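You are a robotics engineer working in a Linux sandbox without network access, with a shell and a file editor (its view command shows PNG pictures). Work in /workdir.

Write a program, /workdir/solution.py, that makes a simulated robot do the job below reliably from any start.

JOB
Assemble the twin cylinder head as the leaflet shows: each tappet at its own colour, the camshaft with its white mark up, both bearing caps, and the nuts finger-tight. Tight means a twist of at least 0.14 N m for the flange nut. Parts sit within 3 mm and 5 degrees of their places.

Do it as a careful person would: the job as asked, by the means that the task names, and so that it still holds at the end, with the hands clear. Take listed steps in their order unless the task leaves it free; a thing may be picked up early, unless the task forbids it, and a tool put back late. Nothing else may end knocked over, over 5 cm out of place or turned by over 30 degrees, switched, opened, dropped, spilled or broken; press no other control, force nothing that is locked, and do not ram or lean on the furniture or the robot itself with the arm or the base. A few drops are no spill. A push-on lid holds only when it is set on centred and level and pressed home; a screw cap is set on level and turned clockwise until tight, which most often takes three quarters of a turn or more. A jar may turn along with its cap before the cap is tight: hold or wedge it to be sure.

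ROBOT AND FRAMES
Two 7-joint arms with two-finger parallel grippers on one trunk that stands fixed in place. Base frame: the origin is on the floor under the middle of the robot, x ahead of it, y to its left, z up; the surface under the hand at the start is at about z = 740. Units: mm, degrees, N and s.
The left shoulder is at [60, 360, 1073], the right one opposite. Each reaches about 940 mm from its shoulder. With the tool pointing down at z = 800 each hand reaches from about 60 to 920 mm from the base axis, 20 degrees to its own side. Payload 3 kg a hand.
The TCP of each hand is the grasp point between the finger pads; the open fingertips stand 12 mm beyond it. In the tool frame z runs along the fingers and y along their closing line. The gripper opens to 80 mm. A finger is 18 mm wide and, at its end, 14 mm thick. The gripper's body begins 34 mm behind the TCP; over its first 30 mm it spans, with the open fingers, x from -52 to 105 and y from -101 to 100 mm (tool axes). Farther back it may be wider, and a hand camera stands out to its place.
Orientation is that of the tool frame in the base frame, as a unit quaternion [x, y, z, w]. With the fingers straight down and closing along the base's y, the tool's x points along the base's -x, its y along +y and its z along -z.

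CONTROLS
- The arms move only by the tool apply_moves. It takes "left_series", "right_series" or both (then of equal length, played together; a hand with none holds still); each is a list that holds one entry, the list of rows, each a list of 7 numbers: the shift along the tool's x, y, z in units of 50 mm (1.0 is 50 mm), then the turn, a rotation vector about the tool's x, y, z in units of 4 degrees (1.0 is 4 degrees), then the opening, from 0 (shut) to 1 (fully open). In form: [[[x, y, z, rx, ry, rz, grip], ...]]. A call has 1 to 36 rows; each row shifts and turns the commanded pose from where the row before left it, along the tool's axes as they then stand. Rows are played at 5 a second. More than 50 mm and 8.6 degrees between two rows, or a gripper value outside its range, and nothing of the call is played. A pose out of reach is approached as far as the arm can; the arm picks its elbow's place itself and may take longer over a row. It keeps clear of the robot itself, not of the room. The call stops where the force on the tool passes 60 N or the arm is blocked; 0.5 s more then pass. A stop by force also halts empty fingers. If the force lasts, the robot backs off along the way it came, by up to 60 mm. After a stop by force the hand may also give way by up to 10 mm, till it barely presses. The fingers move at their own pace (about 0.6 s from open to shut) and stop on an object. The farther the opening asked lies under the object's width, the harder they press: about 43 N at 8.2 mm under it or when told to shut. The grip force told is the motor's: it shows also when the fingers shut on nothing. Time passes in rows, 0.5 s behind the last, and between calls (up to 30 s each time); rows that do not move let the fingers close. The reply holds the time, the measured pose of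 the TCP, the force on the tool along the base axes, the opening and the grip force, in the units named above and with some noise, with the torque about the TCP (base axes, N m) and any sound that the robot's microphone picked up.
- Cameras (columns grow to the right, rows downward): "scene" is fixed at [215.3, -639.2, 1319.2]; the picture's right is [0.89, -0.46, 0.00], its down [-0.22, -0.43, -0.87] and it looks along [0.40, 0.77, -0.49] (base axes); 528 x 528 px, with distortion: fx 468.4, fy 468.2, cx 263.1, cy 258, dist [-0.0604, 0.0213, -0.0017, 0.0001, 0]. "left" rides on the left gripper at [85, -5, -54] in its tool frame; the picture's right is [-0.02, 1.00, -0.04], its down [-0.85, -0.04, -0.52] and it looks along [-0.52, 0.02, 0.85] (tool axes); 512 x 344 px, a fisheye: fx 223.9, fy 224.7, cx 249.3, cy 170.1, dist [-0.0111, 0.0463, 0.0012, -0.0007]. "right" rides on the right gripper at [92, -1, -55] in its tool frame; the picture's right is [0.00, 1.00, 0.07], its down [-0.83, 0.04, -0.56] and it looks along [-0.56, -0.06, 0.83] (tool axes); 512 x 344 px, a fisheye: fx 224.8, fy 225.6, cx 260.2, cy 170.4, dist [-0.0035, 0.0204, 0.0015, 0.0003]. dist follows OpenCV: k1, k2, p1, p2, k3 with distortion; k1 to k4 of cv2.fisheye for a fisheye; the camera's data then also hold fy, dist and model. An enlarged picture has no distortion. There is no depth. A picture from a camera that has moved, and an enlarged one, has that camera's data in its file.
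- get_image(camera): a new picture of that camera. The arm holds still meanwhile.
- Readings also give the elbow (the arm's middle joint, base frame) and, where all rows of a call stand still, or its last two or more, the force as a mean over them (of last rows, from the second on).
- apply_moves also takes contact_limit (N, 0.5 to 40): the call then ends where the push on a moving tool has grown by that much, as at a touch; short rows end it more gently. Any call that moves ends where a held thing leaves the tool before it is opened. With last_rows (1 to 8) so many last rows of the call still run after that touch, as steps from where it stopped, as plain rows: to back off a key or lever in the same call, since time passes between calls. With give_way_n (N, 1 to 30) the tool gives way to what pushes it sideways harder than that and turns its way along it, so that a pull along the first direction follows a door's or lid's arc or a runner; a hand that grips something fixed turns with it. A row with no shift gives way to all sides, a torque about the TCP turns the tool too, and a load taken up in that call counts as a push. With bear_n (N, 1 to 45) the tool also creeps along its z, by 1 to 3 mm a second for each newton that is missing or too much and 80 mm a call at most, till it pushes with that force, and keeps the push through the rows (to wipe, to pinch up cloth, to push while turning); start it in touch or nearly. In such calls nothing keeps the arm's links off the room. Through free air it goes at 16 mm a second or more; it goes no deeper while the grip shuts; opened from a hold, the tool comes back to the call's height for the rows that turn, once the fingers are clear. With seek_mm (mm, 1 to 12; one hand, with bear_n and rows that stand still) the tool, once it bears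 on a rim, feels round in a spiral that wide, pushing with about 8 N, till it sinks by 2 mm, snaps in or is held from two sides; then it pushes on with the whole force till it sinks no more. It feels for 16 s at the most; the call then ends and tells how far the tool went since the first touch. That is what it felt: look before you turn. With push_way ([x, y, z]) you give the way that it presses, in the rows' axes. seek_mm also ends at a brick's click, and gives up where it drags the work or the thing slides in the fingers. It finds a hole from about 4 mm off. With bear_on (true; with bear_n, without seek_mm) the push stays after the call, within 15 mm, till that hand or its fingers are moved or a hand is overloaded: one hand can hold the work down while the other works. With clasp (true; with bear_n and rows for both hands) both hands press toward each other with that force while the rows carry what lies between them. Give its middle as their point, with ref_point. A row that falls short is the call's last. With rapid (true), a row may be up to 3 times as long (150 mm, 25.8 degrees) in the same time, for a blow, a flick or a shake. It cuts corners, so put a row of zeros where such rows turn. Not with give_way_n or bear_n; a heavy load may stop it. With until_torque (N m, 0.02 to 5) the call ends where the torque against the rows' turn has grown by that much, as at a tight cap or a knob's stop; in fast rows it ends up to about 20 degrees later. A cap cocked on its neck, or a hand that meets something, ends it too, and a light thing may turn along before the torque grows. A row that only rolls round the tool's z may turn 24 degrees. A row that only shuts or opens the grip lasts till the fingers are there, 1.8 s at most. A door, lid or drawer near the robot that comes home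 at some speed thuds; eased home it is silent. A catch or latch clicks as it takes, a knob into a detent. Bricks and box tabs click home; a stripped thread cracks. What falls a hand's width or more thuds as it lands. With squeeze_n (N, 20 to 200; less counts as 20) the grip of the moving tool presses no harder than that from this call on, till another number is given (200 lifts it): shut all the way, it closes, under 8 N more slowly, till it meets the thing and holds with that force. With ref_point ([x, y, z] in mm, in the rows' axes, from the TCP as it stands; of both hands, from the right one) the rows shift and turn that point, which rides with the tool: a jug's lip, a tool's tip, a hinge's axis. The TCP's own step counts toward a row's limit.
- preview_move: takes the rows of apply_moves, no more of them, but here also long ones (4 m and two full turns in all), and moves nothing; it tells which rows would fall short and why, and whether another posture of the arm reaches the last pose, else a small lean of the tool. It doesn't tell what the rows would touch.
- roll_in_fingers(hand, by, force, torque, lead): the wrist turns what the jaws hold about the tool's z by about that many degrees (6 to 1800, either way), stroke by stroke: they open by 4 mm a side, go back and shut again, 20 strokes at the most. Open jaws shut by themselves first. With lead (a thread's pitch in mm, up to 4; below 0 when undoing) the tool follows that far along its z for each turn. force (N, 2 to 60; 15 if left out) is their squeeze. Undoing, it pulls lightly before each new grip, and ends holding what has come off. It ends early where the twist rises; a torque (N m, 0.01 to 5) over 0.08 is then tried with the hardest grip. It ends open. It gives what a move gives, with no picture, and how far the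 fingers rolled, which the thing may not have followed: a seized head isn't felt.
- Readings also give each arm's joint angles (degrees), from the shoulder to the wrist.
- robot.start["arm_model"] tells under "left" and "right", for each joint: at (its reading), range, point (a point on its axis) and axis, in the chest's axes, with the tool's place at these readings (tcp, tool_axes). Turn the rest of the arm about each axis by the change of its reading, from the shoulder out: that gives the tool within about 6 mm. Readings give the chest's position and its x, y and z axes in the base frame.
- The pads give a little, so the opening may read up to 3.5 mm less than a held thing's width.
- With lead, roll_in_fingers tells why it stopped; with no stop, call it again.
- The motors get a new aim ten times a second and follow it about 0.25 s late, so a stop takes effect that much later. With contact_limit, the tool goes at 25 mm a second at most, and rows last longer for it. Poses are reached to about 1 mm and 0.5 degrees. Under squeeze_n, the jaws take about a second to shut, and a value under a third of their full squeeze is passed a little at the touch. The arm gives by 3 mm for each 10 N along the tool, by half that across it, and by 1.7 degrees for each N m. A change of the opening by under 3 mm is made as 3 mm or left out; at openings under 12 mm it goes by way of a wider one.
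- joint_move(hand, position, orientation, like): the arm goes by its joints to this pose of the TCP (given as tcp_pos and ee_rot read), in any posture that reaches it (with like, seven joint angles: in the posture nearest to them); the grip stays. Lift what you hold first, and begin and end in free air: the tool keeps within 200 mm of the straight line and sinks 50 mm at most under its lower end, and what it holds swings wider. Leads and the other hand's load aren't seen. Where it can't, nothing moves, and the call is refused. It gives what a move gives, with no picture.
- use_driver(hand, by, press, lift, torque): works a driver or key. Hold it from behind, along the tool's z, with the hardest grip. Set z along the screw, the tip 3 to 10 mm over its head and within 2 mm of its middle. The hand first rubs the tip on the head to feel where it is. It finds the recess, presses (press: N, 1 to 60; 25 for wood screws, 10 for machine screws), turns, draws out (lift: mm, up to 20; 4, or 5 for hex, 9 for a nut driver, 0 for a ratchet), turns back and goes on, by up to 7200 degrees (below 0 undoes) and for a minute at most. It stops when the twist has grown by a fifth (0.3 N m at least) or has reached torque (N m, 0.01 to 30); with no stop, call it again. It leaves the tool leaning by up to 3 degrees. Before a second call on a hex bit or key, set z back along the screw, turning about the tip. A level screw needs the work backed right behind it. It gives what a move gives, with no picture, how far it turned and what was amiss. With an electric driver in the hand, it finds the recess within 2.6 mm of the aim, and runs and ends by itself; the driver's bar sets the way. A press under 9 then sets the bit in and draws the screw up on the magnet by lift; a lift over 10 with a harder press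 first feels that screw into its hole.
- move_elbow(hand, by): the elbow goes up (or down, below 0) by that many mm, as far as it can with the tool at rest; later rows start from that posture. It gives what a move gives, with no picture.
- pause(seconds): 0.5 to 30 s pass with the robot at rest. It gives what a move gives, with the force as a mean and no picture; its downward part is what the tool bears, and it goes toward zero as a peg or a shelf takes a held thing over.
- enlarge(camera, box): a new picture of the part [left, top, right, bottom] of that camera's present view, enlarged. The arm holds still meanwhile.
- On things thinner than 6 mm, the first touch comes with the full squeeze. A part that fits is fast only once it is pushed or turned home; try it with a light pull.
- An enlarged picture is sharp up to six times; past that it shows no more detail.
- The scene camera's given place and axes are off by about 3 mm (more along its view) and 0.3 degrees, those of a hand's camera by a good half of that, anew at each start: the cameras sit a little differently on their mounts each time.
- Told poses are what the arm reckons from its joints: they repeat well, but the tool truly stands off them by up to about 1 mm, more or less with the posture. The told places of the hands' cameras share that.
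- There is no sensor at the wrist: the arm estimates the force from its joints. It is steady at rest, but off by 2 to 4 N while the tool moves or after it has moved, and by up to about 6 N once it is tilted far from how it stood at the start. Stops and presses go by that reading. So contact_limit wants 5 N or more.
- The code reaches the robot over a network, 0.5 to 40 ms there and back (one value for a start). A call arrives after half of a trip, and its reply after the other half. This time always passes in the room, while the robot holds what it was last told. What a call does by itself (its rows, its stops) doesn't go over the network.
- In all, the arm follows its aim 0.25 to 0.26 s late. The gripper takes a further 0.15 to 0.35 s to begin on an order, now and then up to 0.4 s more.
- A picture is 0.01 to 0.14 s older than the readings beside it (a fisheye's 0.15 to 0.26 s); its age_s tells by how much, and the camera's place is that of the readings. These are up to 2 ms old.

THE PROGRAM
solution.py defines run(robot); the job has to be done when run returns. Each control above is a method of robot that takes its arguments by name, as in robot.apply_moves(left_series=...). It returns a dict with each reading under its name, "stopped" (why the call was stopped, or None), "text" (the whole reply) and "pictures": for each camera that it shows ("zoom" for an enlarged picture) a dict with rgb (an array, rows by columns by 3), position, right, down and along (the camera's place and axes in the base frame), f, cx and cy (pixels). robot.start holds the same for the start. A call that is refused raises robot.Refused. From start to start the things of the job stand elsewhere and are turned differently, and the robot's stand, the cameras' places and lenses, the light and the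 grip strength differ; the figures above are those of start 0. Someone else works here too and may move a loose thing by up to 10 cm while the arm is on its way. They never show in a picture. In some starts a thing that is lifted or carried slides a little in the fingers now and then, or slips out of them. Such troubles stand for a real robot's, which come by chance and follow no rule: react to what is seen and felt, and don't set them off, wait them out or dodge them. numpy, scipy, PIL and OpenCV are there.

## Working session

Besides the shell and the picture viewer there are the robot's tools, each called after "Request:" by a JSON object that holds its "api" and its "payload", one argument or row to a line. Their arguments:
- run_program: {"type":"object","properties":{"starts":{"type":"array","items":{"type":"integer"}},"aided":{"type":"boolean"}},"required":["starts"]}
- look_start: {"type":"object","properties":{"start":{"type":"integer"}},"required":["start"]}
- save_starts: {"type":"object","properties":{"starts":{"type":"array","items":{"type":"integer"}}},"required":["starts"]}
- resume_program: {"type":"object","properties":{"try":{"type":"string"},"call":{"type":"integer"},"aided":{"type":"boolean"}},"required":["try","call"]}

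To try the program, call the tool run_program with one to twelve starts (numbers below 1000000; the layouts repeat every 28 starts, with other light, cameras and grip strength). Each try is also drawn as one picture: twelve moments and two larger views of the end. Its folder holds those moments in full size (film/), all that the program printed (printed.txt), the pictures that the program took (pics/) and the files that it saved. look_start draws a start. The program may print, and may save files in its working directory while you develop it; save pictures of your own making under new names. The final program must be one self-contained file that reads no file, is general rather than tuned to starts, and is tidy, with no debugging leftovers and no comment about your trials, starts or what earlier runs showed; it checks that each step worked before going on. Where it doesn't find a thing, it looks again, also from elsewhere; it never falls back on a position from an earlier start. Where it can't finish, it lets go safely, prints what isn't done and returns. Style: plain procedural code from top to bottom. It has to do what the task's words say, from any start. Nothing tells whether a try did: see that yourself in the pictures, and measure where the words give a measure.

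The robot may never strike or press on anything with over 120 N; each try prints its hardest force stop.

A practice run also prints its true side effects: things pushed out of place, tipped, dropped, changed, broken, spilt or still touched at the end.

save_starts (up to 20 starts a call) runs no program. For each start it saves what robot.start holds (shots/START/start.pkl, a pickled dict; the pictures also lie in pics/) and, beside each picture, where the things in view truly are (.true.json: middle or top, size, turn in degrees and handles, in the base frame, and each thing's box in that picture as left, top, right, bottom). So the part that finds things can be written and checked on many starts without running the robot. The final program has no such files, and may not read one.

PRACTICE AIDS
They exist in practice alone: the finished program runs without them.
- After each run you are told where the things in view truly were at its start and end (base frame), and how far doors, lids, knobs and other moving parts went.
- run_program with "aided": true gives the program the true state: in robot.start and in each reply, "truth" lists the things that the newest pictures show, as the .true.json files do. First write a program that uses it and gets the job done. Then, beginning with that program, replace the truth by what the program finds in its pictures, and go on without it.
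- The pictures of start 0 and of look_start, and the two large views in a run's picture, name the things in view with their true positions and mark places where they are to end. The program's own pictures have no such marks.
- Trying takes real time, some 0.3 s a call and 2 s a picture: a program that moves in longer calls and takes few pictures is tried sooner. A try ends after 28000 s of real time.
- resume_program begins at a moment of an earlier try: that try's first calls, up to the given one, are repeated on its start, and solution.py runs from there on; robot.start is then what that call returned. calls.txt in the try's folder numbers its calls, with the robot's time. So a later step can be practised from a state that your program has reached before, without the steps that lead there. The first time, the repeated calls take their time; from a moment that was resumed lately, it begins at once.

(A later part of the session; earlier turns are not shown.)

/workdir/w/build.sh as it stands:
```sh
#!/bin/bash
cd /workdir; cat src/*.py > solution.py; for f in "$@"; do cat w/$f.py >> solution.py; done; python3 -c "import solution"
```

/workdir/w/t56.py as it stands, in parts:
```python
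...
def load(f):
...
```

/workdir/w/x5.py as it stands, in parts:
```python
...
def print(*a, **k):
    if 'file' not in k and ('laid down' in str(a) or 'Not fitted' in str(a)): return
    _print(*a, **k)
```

View /workdir/w/end0.png

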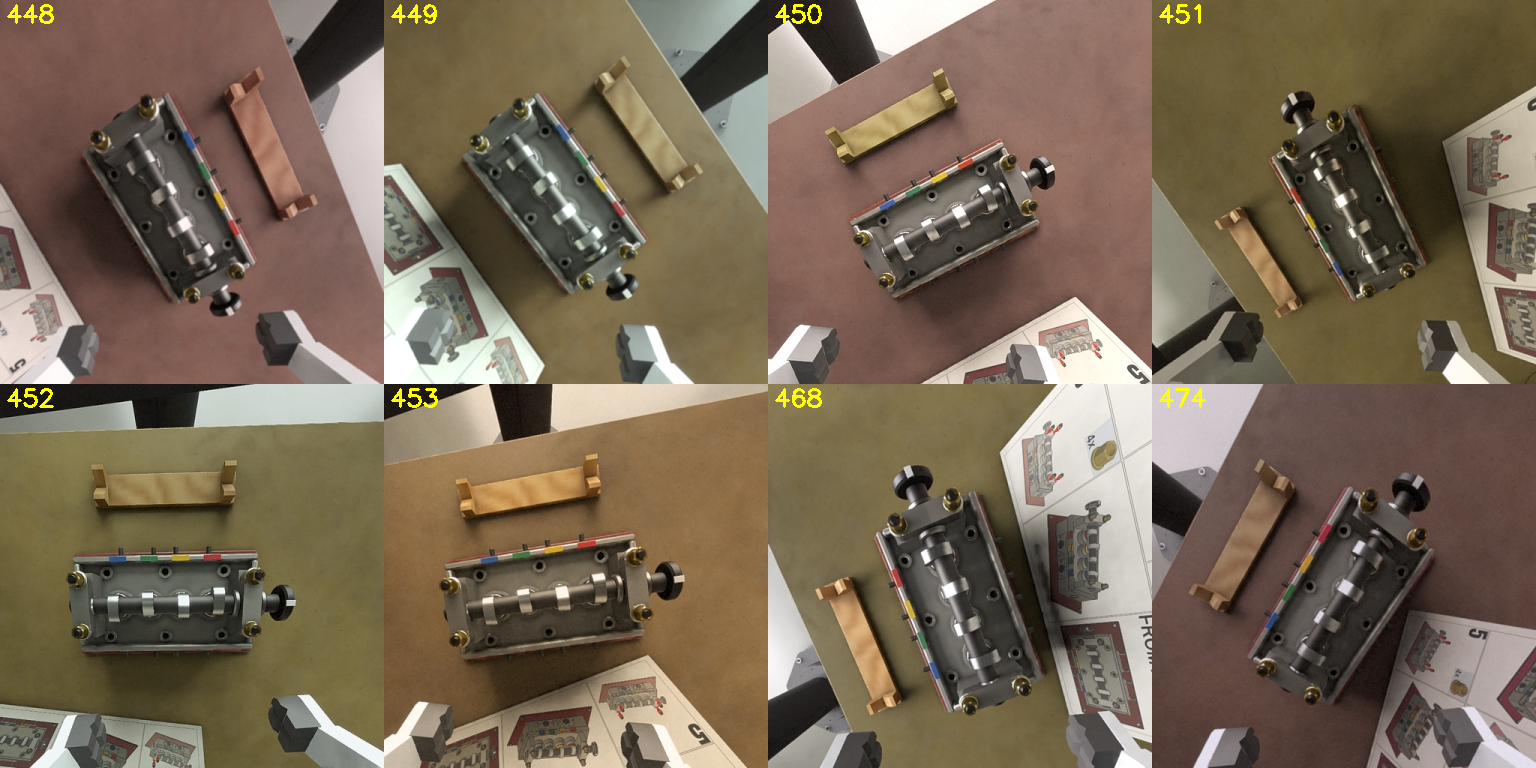

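```bash
cd /workdir && w/build.sh && cp solution.py w/final_075.py && wc -l solution.py && awk 'length>120' solution.py; grep -nE "open\(|pickle|truth|imwrite|\.save|_log|debug|TODO" solution.py; python3 - <<'E'
import ast,re
s=open('solution.py').read(); t=ast.parse(s)
names=[n.name for n in t.body if isinstance(n,ast.FunctionDef)]
print('dup',{n for n in names if names.count(n)>1})
print('unused',[n for n in names if len(re.findall(r'\b%s\b'%n,s))<2])
print('unused const',[n for n in set(re.findall(r'\b[A-Z][A-Z_]{2,}\b',s)) if len(re.findall(r'\b%s\b'%n,s))<2])
E
```

```text
2061 solution.py
dup set()
unused []
unused const ['BORDER_REPLICATE', 'MORPH_ELLIPSE', 'ZYX', 'TM_CCORR', 'INTER_LINEAR']
```

Request:
{"api": "run_program", "payload": {
  "starts": [454,455,456,457,458,459,460,461,462,463,464,465]
}}

```text
start 454: the program ran to its end; ended at 1336 s after 532 calls; force stops 0; side effects: none; picture: runs/075_start454/film.png
truly, at the start (base frame, mm): red tappet middle [780.0, -272.0, 752.0], turned 90.0 degrees; yellow tappet middle [569.0, -9.0, 752.0], turned 68.0 degrees; green tappet middle [791.0, -195.0, 752.0], turned 70.0 degrees; blue tappet middle [644.0, -62.0, 752.0], turned -143.0 degrees; camshaft middle [469.0, -277.0, 772.0], turned -121.0 degrees; bearing cap middle [398.0, -475.0, 748.0], turned -78.0 degrees; bearing cap middle [469.0, -644.0, 748.0], turned -102.0 degrees; flange nut middle [297.0, -478.0, 746.0], turned -70.0 degrees; flange nut middle [291.0, -588.0, 746.0], turned -98.0 degrees; flange nut middle [544.0, -589.0, 746.0], turned 43.0 degrees; flange nut middle [469.0, -605.0, 746.0], turned -55.0 degrees
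truly, at the end (base frame, mm): red tappet middle [647.0, -331.0, 830.0], turned 165.0 degrees; yellow tappet middle [626.0, -365.0, 830.0], turned 68.0 degrees; green tappet middle [606.0, -399.0, 830.0], turned 70.0 degrees; blue tappet middle [585.0, -434.0, 830.0], turned -144.0 degrees; camshaft middle [624.0, -370.0, 857.0], turned -121.0 degrees; bearing cap middle [665.0, -300.0, 866.0], turned -121.0 degrees; bearing cap middle [567.0, -463.0, 866.0], turned -122.0 degrees; flange nut middle [543.0, -449.0, 882.0], turned 148.0 degrees; flange nut middle [591.0, -478.0, 882.0], turned 133.0 degrees; flange nut middle [641.0, -286.0, 882.0], turned -92.0 degrees; flange nut middle [689.0, -315.0, 882.0], turned 164.0 degrees
The cylinder head is assembled.

start 455: the program ran to its end; ended at 1514 s after 618 calls; force stops 0; side effects: none; picture: runs/075_start455/film.png
truly, at the start (base frame, mm): red tappet middle [747.0, 303.0, 744.0], turned -12.0 degrees; yellow tappet middle [664.0, 363.0, 744.0], turned -150.0 degrees; green tappet middle [587.0, 248.0, 744.0], turned 165.0 degrees; blue tappet middle [520.0, 221.0, 744.0], turned -64.0 degrees; camshaft middle [544.0, 23.0, 766.0], turned -95.0 degrees; bearing cap middle [782.0, -264.0, 740.0], turned 121.0 degrees; bearing cap middle [528.0, -358.0, 740.0], turned 116.0 degrees; flange nut middle [498.0, -235.0, 738.0], turned 77.0 degrees; flange nut middle [609.0, -405.0, 738.0], turned 87.0 degrees; flange nut middle [671.0, -278.0, 738.0], turned 99.0 degrees; flange nut middle [622.0, -340.0, 738.0], turned 107.0 degrees
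truly, at the end (base frame, mm): red tappet middle [728.0, 55.0, 829.0], turned 6.0 degrees; yellow tappet middle [724.0, 12.0, 829.0], turned -156.0 degrees; green tappet middle [720.0, -31.0, 829.0], turned 162.0 degrees; blue tappet middle [716.0, -74.0, 829.0], turned -68.0 degrees; camshaft middle [723.0, 6.0, 858.0], turned -95.0 degrees; bearing cap middle [712.0, -111.0, 868.0], turned 84.0 degrees; bearing cap middle [731.0, 93.0, 868.0], turned -95.0 degrees; flange nut middle [701.0, 96.0, 885.0], turned -104.0 degrees; flange nut middle [761.0, 90.0, 885.0], turned 121.0 degrees; flange nut middle [742.0, -114.0, 885.0], turned -67.0 degrees; flange nut middle [682.0, -109.0, 885.0], turned -69.0 degrees
A tappet has slipped out of the fingers.
A cap has slipped out of the fingers.
A nut has slipped out of the fingers.
The cylinder head is assembled.

start 456: the program ran to its end; ended at 1543 s after 626 calls; force stops 0; side effects: none; picture: runs/075_start456/film.png
truly, at the start (base frame, mm): red tappet middle [474.0, 258.0, 754.0], turned 104.0 degrees; yellow tappet middle [588.0, 324.0, 754.0], turned -106.0 degrees; green tappet middle [499.0, 339.0, 754.0], turned 94.0 degrees; blue tappet middle [344.0, 280.0, 754.0], turned 0.0 degrees; camshaft middle [406.0, 125.0, 773.0], turned -87.0 degrees; bearing cap middle [587.0, -67.0, 750.0], turned -21.0 degrees; bearing cap middle [588.0, -208.0, 750.0], turned -109.0 degrees; flange nut middle [364.0, -3.0, 748.0], turned 176.0 degrees; flange nut middle [566.0, -317.0, 748.0], turned 138.0 degrees; flange nut middle [466.0, -26.0, 748.0], turned -102.0 degrees; flange nut middle [420.0, -94.0, 748.0], turned -108.0 degrees; leaflet middle [833.0, 115.0, 874.0], turned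 -100.0 degrees
truly, at the end (base frame, mm): red tappet middle [584.0, 178.0, 830.0], turned 17.0 degrees; yellow tappet middle [586.0, 140.0, 830.0], turned -102.0 degrees; green tappet middle [588.0, 100.0, 830.0], turned 95.0 degrees; blue tappet middle [590.0, 61.0, 830.0], turned 92.0 degrees; camshaft middle [586.0, 134.0, 857.0], turned -87.0 degrees; bearing cap middle [591.0, 27.0, 866.0], turned -88.0 degrees; bearing cap middle [582.0, 213.0, 866.0], turned 92.0 degrees; flange nut middle [564.0, 26.0, 881.0], turned -154.0 degrees; flange nut middle [619.0, 29.0, 881.0], turned -168.0 degrees; flange nut middle [555.0, 211.0, 881.0], turned -49.0 degrees; flange nut middle [610.0, 214.0, 881.0], turned -48.0 degrees
A nut has slipped out of the fingers.
A nut was laid down for a new grip.
A nut was laid down for a new grip.
The cylinder head is assembled.

start 457: the program ran to its end; ended at 1503 s after 615 calls; force stops 0; side effects: none; picture: runs/075_start457/film.png
truly, at the start (base frame, mm): red tappet middle [655.0, 565.0, 746.0], turned 36.0 degrees; yellow tappet middle [557.0, 436.0, 746.0], turned 13.0 degrees; green tappet middle [423.0, 512.0, 746.0], turned -14.0 degrees; blue tappet middle [410.0, 453.0, 746.0], turned 158.0 degrees; camshaft middle [503.0, 236.0, 765.0], turned -77.0 degrees; bearing cap middle [609.0, 81.0, 742.0], turned 15.0 degrees; bearing cap middle [712.0, -12.0, 742.0], turned 84.0 degrees; flange nut middle [482.0, 60.0, 740.0], turned -150.0 degrees; flange nut middle [512.0, -3.0, 740.0], turned -131.0 degrees; flange nut middle [580.0, -19.0, 740.0], turned -35.0 degrees; flange nut middle [525.0, -144.0, 740.0], turned -124.0 degrees
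truly, at the end (base frame, mm): red tappet middle [669.0, 318.0, 822.0], turned -95.0 degrees; yellow tappet middle [678.0, 280.0, 822.0], turned 8.0 degrees; green tappet middle [686.0, 242.0, 822.0], turned -17.0 degrees; blue tappet middle [695.0, 204.0, 822.0], turned 148.0 degrees; camshaft middle [679.0, 274.0, 848.0], turned -77.0 degrees; bearing cap middle [662.0, 352.0, 857.0], turned 102.0 degrees; bearing cap middle [702.0, 172.0, 857.0], turned 103.0 degrees; flange nut middle [635.0, 346.0, 873.0], turned 74.0 degrees; flange nut middle [688.0, 357.0, 873.0], turned 89.0 degrees; flange nut middle [675.0, 165.0, 873.0], turned -168.0 degrees; flange nut middle [729.0, 177.0, 873.0], turned 102.0 degrees
A nut does not show where it was seen before.
The cylinder head is assembled.

start 458: the program ran to its end; ended at 1402 s after 571 calls; force stops 0; side effects: none; picture: runs/075_start458/film.png
truly, at the start (base frame, mm): red tappet middle [554.0, 349.0, 744.0], turned 35.0 degrees; yellow tappet middle [449.0, 336.0, 744.0], turned 22.0 degrees; green tappet middle [649.0, 387.0, 744.0], turned -120.0 degrees; blue tappet middle [485.0, 431.0, 744.0], turned -36.0 degrees; camshaft middle [550.0, 158.0, 764.0], turned -76.0 degrees; bearing cap middle [668.0, -9.0, 741.0], turned -172.0 degrees; bearing cap middle [815.0, -201.0, 741.0], turned 5.0 degrees; flange nut middle [721.0, -155.0, 739.0], turned -148.0 degrees; flange nut middle [547.0, -78.0, 739.0], turned 61.0 degrees; flange nut middle [522.0, 13.0, 739.0], turned -77.0 degrees; flange nut middle [677.0, -116.0, 739.0], turned -107.0 degrees
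truly, at the end (base frame, mm): red tappet middle [714.0, 244.0, 820.0], turned 108.0 degrees; yellow tappet middle [723.0, 207.0, 820.0], turned 22.0 degrees; green tappet middle [732.0, 169.0, 820.0], turned -121.0 degrees; blue tappet middle [742.0, 132.0, 820.0], turned -40.0 degrees; camshaft middle [725.0, 201.0, 846.0], turned -76.0 degrees; bearing cap middle [706.0, 277.0, 855.0], turned -77.0 degrees; bearing cap middle [750.0, 98.0, 855.0], turned -77.0 degrees; flange nut middle [723.0, 92.0, 871.0], turned -47.0 degrees; flange nut middle [679.0, 271.0, 871.0], turned 149.0 degrees; flange nut middle [732.0, 284.0, 871.0], turned 15.0 degrees; flange nut middle [776.0, 105.0, 871.0], turned 15.0 degrees
The cylinder head is assembled.

start 459: the program ran to its end; ended at 1413 s after 594 calls; force stops 0; side effects: none; picture: runs/075_start459/film.png
truly, at the start (base frame, mm): red tappet middle [524.0, 570.0, 747.0], turned -78.0 degrees; yellow tappet middle [467.0, 392.0, 747.0], turned 48.0 degrees; green tappet middle [391.0, 526.0, 747.0], turned -149.0 degrees; blue tappet middle [299.0, 614.0, 747.0], turned 173.0 degrees; camshaft middle [424.0, 245.0, 766.0], turned -77.0 degrees; bearing cap middle [684.0, 93.0, 743.0], turned 41.0 degrees; bearing cap middle [747.0, 3.0, 743.0], turned -27.0 degrees; flange nut middle [491.0, 31.0, 742.0], turned -33.0 degrees; flange nut middle [442.0, -23.0, 742.0], turned 64.0 degrees; flange nut middle [494.0, 162.0, 742.0], turned -95.0 degrees; flange nut middle [613.0, -13.0, 742.0], turned 63.0 degrees
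truly, at the end (base frame, mm): red tappet middle [590.0, 326.0, 819.0], turned 160.0 degrees; yellow tappet middle [598.0, 289.0, 819.0], turned 46.0 degrees; green tappet middle [606.0, 253.0, 819.0], turned -152.0 degrees; blue tappet middle [614.0, 217.0, 819.0], turned 156.0 degrees; camshaft middle [599.0, 284.0, 845.0], turned -77.0 degrees; bearing cap middle [583.0, 358.0, 853.0], turned 103.0 degrees; bearing cap middle [621.0, 186.0, 853.0], turned -77.0 degrees; flange nut middle [608.0, 363.0, 868.0], turned -118.0 degrees; flange nut middle [647.0, 191.0, 868.0], turned -33.0 degrees; flange nut middle [596.0, 180.0, 868.0], turned 176.0 degrees; flange nut middle [557.0, 352.0, 868.0], turned -31.0 degrees
The cylinder head is assembled.

start 460: the program ran to its end; ended at 1679 s after 655 calls; force stops 0; side effects: none; picture: runs/075_start460/film.png
truly, at the start (base frame, mm): red tappet middle [474.0, 358.0, 759.0], turned 154.0 degrees; yellow tappet middle [400.0, 287.0, 759.0], turned 122.0 degrees; green tappet middle [443.0, 271.0, 759.0], turned -99.0 degrees; blue tappet middle [614.0, 357.0, 759.0], turned 177.0 degrees; camshaft middle [440.0, 58.0, 779.0], turned -90.0 degrees; bearing cap middle [693.0, -176.0, 755.0], turned -121.0 degrees; bearing cap middle [696.0, -244.0, 755.0], turned 70.0 degrees; flange nut middle [422.0, -154.0, 753.0], turned -61.0 degrees; flange nut middle [499.0, -136.0, 753.0], turned 98.0 degrees; flange nut middle [588.0, -245.0, 753.0], turned -53.0 degrees; flange nut middle [460.0, -213.0, 753.0], turned -67.0 degrees
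truly, at the end (base frame, mm): red tappet middle [620.0, 102.0, 836.0], turned 94.0 degrees; yellow tappet middle [620.0, 63.0, 836.0], turned 122.0 degrees; green tappet middle [619.0, 24.0, 836.0], turned -100.0 degrees; blue tappet middle [619.0, -15.0, 836.0], turned 148.0 degrees; camshaft middle [620.0, 57.0, 862.0], turned -90.0 degrees; bearing cap middle [620.0, -50.0, 871.0], turned -91.0 degrees; bearing cap middle [621.0, 136.0, 871.0], turned 89.0 degrees; flange nut middle [647.0, -50.0, 887.0], turned 111.0 degrees; flange nut middle [648.0, 136.0, 887.0], turned -82.0 degrees; flange nut middle [593.0, 136.0, 887.0], turned 126.0 degrees; flange nut middle [592.0, -49.0, 887.0], turned 53.0 degrees
A tappet has slipped out of the fingers.
A nut has slipped out of the fingers.
A nut does not show where it was seen before.
A nut was laid down for a new grip.
The cylinder head is assembled.

start 461: the program ran to its end; ended at 1446 s after 558 calls; force stops 0; side effects: none; picture: runs/075_start461/film.png
truly, at the start (base frame, mm): red tappet middle [667.0, 327.0, 759.0], turned -40.0 degrees; yellow tappet middle [573.0, 332.0, 759.0], turned -65.0 degrees; green tappet middle [540.0, 519.0, 759.0], turned -96.0 degrees; blue tappet middle [484.0, 287.0, 759.0], turned 35.0 degrees; camshaft middle [514.0, 92.0, 778.0], turned -89.0 degrees; bearing cap middle [877.0, -140.0, 755.0], turned 91.0 degrees; bearing cap middle [767.0, -288.0, 755.0], turned 178.0 degrees; flange nut middle [473.0, -80.0, 754.0], turned 179.0 degrees; flange nut middle [461.0, -117.0, 754.0], turned -114.0 degrees; flange nut middle [593.0, -116.0, 754.0], turned 10.0 degrees; flange nut middle [633.0, -364.0, 754.0], turned -118.0 degrees
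truly, at the end (base frame, mm): red tappet middle [693.0, 136.0, 832.0], turned -129.0 degrees; yellow tappet middle [693.0, 99.0, 832.0], turned -64.0 degrees; green tappet middle [694.0, 62.0, 832.0], turned -94.0 degrees; blue tappet middle [694.0, 25.0, 832.0], turned 36.0 degrees; camshaft middle [693.0, 93.0, 857.0], turned -89.0 degrees; bearing cap middle [695.0, -7.0, 865.0], turned 90.0 degrees; bearing cap middle [693.0, 169.0, 865.0], turned -90.0 degrees; flange nut middle [719.0, 169.0, 880.0], turned 25.0 degrees; flange nut middle [667.0, 169.0, 880.0], turned 85.0 degrees; flange nut middle [721.0, -7.0, 880.0], turned -140.0 degrees; flange nut middle [669.0, -7.0, 880.0], turned 85.0 degrees
The cylinder head is assembled.

start 462: the program ran to its end; ended at 1454 s after 573 calls; force stops 0; side effects: none; picture: runs/075_start462/film.png
truly, at the start (base frame, mm): red tappet middle [628.0, 160.0, 757.0], turned 151.0 degrees; yellow tappet middle [670.0, 271.0, 757.0], turned 75.0 degrees; green tappet middle [483.0, 373.0, 757.0], turned -170.0 degrees; blue tappet middle [510.0, 173.0, 757.0], turned 100.0 degrees; camshaft middle [427.0, -61.0, 766.0], turned -64.0 degrees; bearing cap middle [639.0, -264.0, 753.0], turned 104.0 degrees; bearing cap middle [622.0, -362.0, 753.0], turned 138.0 degrees; flange nut middle [495.0, -249.0, 751.0], turned 4.0 degrees; flange nut middle [503.0, -372.0, 751.0], turned -24.0 degrees; flange nut middle [509.0, -201.0, 751.0], turned 140.0 degrees; flange nut middle [357.0, -230.0, 751.0], turned -118.0 degrees; leaflet middle [851.0, -50.0, 871.0], turned -105.0 degrees
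truly, at the end (base frame, mm): red tappet middle [604.0, 7.0, 835.0], turned 113.0 degrees; yellow tappet middle [598.0, -32.0, 835.0], turned 68.0 degrees; green tappet middle [593.0, -72.0, 835.0], turned -178.0 degrees; blue tappet middle [587.0, -112.0, 835.0], turned 136.0 degrees; camshaft middle [597.0, -38.0, 863.0], turned -98.0 degrees; bearing cap middle [582.0, -146.0, 872.0], turned 82.0 degrees; bearing cap middle [609.0, 42.0, 872.0], turned 82.0 degrees; flange nut middle [581.0, 46.0, 888.0], turned 126.0 degrees; flange nut middle [636.0, 38.0, 888.0], turned 126.0 degrees; flange nut middle [555.0, -142.0, 888.0], turned -101.0 degrees; flange nut middle [610.0, -150.0, 888.0], turned 5.0 degrees
The cylinder head is assembled.

start 463: the program ran to its end; ended at 1371 s after 550 calls; force stops 0; side effects: none; picture: runs/075_start463/film.png
truly, at the start (base frame, mm): red tappet middle [508.0, 413.0, 743.0], turned 70.0 degrees; yellow tappet middle [399.0, 308.0, 743.0], turned -100.0 degrees; green tappet middle [645.0, 506.0, 743.0], turned 143.0 degrees; blue tappet middle [459.0, 398.0, 743.0], turned 9.0 degrees; camshaft middle [412.0, 133.0, 762.0], turned -92.0 degrees; bearing cap middle [654.0, -120.0, 739.0], turned 107.0 degrees; bearing cap middle [537.0, -120.0, 739.0], turned 39.0 degrees; flange nut middle [379.0, -59.0, 737.0], turned 135.0 degrees; flange nut middle [485.0, -73.0, 737.0], turned 36.0 degrees; flange nut middle [413.0, -143.0, 737.0], turned -58.0 degrees; flange nut middle [373.0, -204.0, 737.0], turned -80.0 degrees; leaflet middle [875.0, 170.0, 858.0], turned -99.0 degrees
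truly, at the end (base frame, mm): red tappet middle [593.0, 172.0, 817.0], turned -21.0 degrees; yellow tappet middle [592.0, 134.0, 817.0], turned -117.0 degrees; green tappet middle [591.0, 96.0, 817.0], turned 144.0 degrees; blue tappet middle [589.0, 58.0, 817.0], turned -22.0 degrees; camshaft middle [592.0, 128.0, 842.0], turned -92.0 degrees; bearing cap middle [589.0, 25.0, 851.0], turned 88.0 degrees; bearing cap middle [594.0, 205.0, 851.0], turned 88.0 degrees; flange nut middle [615.0, 24.0, 866.0], turned 16.0 degrees; flange nut middle [620.0, 204.0, 866.0], turned -90.0 degrees; flange nut middle [562.0, 26.0, 866.0], turned 180.0 degrees; flange nut middle [567.0, 206.0, 866.0], turned 165.0 degrees
The cylinder head is assembled.

start 464: the program ran to its end; ended at 2108 s after 1136 calls; force stops 0; side effects: none; picture: runs/075_start464/film.png
truly, at the start (base frame, mm): red tappet middle [775.0, 194.0, 750.0], turned -134.0 degrees; yellow tappet middle [658.0, 39.0, 750.0], turned -130.0 degrees; green tappet middle [663.0, 213.0, 750.0], turned 37.0 degrees; blue tappet middle [764.0, 125.0, 750.0], turned -142.0 degrees; camshaft middle [583.0, -27.0, 769.0], turned -104.0 degrees; bearing cap middle [727.0, -266.0, 746.0], turned -37.0 degrees; bearing cap middle [803.0, -363.0, 746.0], turned 148.0 degrees; flange nut middle [502.0, -111.0, 744.0], turned -3.0 degrees; flange nut middle [630.0, -378.0, 744.0], turned 85.0 degrees; flange nut middle [693.0, -235.0, 744.0], turned -150.0 degrees; flange nut middle [523.0, -210.0, 744.0], turned -110.0 degrees
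truly, at the end (base frame, mm): red tappet middle [768.0, -30.0, 824.0], turned 120.0 degrees; yellow tappet middle [759.0, -66.0, 824.0], turned -85.0 degrees; green tappet middle [749.0, -103.0, 824.0], turned -22.0 degrees; blue tappet middle [740.0, -140.0, 824.0], turned -66.0 degrees; camshaft middle [758.0, -72.0, 849.0], turned -104.0 degrees; bearing cap middle [777.0, 3.0, 858.0], turned -105.0 degrees; bearing cap middle [732.0, -171.0, 858.0], turned 74.0 degrees; flange nut middle [802.0, -4.0, 873.0], turned -100.0 degrees; flange nut middle [706.0, -165.0, 873.0], turned -54.0 degrees; flange nut middle [758.0, -178.0, 873.0], turned 68.0 degrees; flange nut middle [751.0, 9.0, 873.0], turned -114.0 degrees
A tappet was laid down for a new grip.
The cylinder head is assembled.

start 465: the program ran to its end; ended at 1510 s after 629 calls; force stops 0; side effects: none; picture: runs/075_start465/film.png
truly, at the start (base frame, mm): red tappet middle [554.0, 160.0, 757.0], turned -3.0 degrees; yellow tappet middle [765.0, 291.0, 757.0], turned 55.0 degrees; green tappet middle [593.0, 265.0, 757.0], turned -156.0 degrees; blue tappet middle [791.0, 225.0, 757.0], turned 156.0 degrees; camshaft middle [545.0, -5.0, 776.0], turned -95.0 degrees; bearing cap middle [591.0, -214.0, 753.0], turned -157.0 degrees; bearing cap middle [776.0, -348.0, 753.0], turned -48.0 degrees; flange nut middle [728.0, -208.0, 751.0], turned -3.0 degrees; flange nut middle [618.0, -372.0, 751.0], turned -54.0 degrees; flange nut middle [626.0, -319.0, 751.0], turned -100.0 degrees; flange nut middle [551.0, -383.0, 751.0], turned -66.0 degrees
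truly, at the end (base frame, mm): red tappet middle [728.0, 25.0, 834.0], turned -37.0 degrees; yellow tappet middle [725.0, -14.0, 834.0], turned 50.0 degrees; green tappet middle [721.0, -53.0, 834.0], turned -161.0 degrees; blue tappet middle [718.0, -93.0, 834.0], turned 120.0 degrees; camshaft middle [724.0, -19.0, 861.0], turned -95.0 degrees; bearing cap middle [715.0, -127.0, 870.0], turned 85.0 degrees; bearing cap middle [731.0, 60.0, 870.0], turned -95.0 degrees; flange nut middle [743.0, -129.0, 885.0], turned -150.0 degrees; flange nut middle [704.0, 62.0, 885.0], turned 9.0 degrees; flange nut middle [759.0, 57.0, 885.0], turned -51.0 degrees; flange nut middle [688.0, -125.0, 885.0], turned 123.0 degrees
A cap has slipped out of the fingers.
A nut has slipped out of the fingers.
The cylinder head is assembled.
```

```bash
cd /workdir && python3 - <<'E'
import json
D=json.load(open('w/ends.json'))
D.update({'075_start454':[[624,-370,857],-121,[665,-300],[567,-463]],
'075_start455':[[723,6,858],-95,[712,-111],[731,93]],
'075_start456':[[586,134,857],-87,[591,27],[582,213]],
'075_start457':[[679,274,848],-77,[662,352],[702,172]],
'075_start458':[[725,201,846],-76,[706,277],[750,98]],
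'075_start459':[[599,284,845],-77,[583,358],[621,186]],
'075_start460':[[620,57,862],-90,[620,-50],[621,136]],
'075_start461':[[693,93,857],-89,[695,-7],[693,169]],
'075_start462':[[597,-38,863],-98,[582,-146],[609,42]],
'075_start463':[[592,128,842],-92,[589,25],[594,205]],
'075_start464':[[758,-72,849],-104,[777,3],[732,-171]],
'075_start465':[[724,-19,861],-95,[715,-127],[731,60]]})
json.dump(D,open('w/ends.json','w'))
L=[l.split() for l in open('runs/075_start464/calls.txt')]
c={'apply_moves':'m','enlarge':'e','get_image':'g','preview_move':'p','roll_in_fingers':'R','move_elbow':'E','pause':'_'}
s=''.join(c.get(l[3],'?') for l in L if len(l)>3)
for k in range(0,len(s),100): print(k,L[k][1],s[k:k+100])
E
python3 w/endcheck.py 075
```

```text
0 0.0 ggemeemempmempmmeepmmeepmeepmeepmmeeeeeeeeeempmeeeempmeeeempmepmmmepmeemmmmmmmempmepmmmepmeemmmmmemp
100 227.2 mepmmmepmeemmmmmmmmepmepmmmepmmmmpmeempmmepmmmepmeemmmmmmmepmeepmmmeepmeeemmmmpmepmepmepmmmepmeemmmm
200 415.1 epmepmmmepmeemmmmepmepmeepmmmeemmmpmepmepmmmepmeemmmmeepmemmmmmmmmmmmmmmmmmmmmmmmmmmmmmmmmmmmmmmmmmm
300 577.6 mmmmmmmmmmmmmmmmmmmmmmmmmmmmmmmmmmmmmmmmmmmmmmmmmmmmmmmmeepmemmmmmmmmmmmmmmmmmmmmmmmmmmmmmmmmmmmmmmm
400 715.6 mmmmmmmmmmmmmmmmmmmmmmmmmmmmmmmmmmmmmmmmmmmmmmmmmmmmmmmmmmmmmmeepmemmmmmmmmmmmmmmmmmmmmmmmmmmmmmmmmm
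500 854.0 mmmmmmmmmmmmmmmmmmmmmmmmmmmmmmmmmmmmmmmmmmmmmmmmmmmmmmmmmmmmmmmmmeepmemmmmmmmmmmmmmmmmmmmmmmmmmmmmmm
600 995.0 mmmmmmmmmmmmmmmmmmmmmmmmmmmmmmmmmmmmmmmmmmmmmmmmmmmmmmmmmmmmmmmmmmmmeepmemmmmmmmmmmmmmmmmmmmmmmmmmmm
700 1139.0 mmmmmmmmmmmmmmmmmmmmmmmmmmmmmmmmmmmmmmmmmmmmmmmmmmmmmmmmmmmmmmmeepmemmmmmmmmmmmmmmmmmmmmmmmmmmmmmmmm
800 1279.8 mmmmmmmmeepmepmmmepmeemmmmmmeepmemRRRmeepmemmmmmmmmmmmmmeepmepmmmepmeemmmmmmmmmeepmemRRRmeepmemmmmmm
900 1687.9 mmmmmmmmmmmmmmmmmmeepmEepmmmepmeemmmmmmmeepmemmmmRRRmeepmemmmmmmmmmmeepmepmeepmemmmmmmmmmmeepmeepmem
1000 1962.1 mmmmmmeepmeepmemmmmmmmmmeepmeepmemmmmmmmmmmeepmeepmemmmmmmmmmeepmeepmemmmmmmmeepmeepmemmmmmmmmmmeepm
1100 2066.0 eepmemmmmmmmmmeepmeeeeeeeeeeeeepmmem
075_start454 fit roll 1.1 mark alone 0.0 score 0.46
075_start455 fit roll 0.2 mark alone 1.0 score 0.37
075_start456 fit roll -0.1 mark alone 0.0 score 0.42
075_start457 fit roll 0.0 mark alone 0.0 score 0.43
075_start458 fit roll -0.4 mark alone -2.0 score 0.44
075_start459 fit roll 0.6 mark alone 1.0 score 0.37
075_start460 fit roll 0.1 mark alone 0.0 score 0.45
075_start461 fit roll 0.3 mark alone 1.0 score 0.40
075_start462 fit roll 1.9 mark alone 2.0 score 0.43
075_start463 fit roll 0.4 mark alone 0.0 score 0.41
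075_start464 fit roll -0.1 mark alone 0.0 score 0.31
075_start465 fit roll 0.6 mark alone 1.0 score 0.43
```

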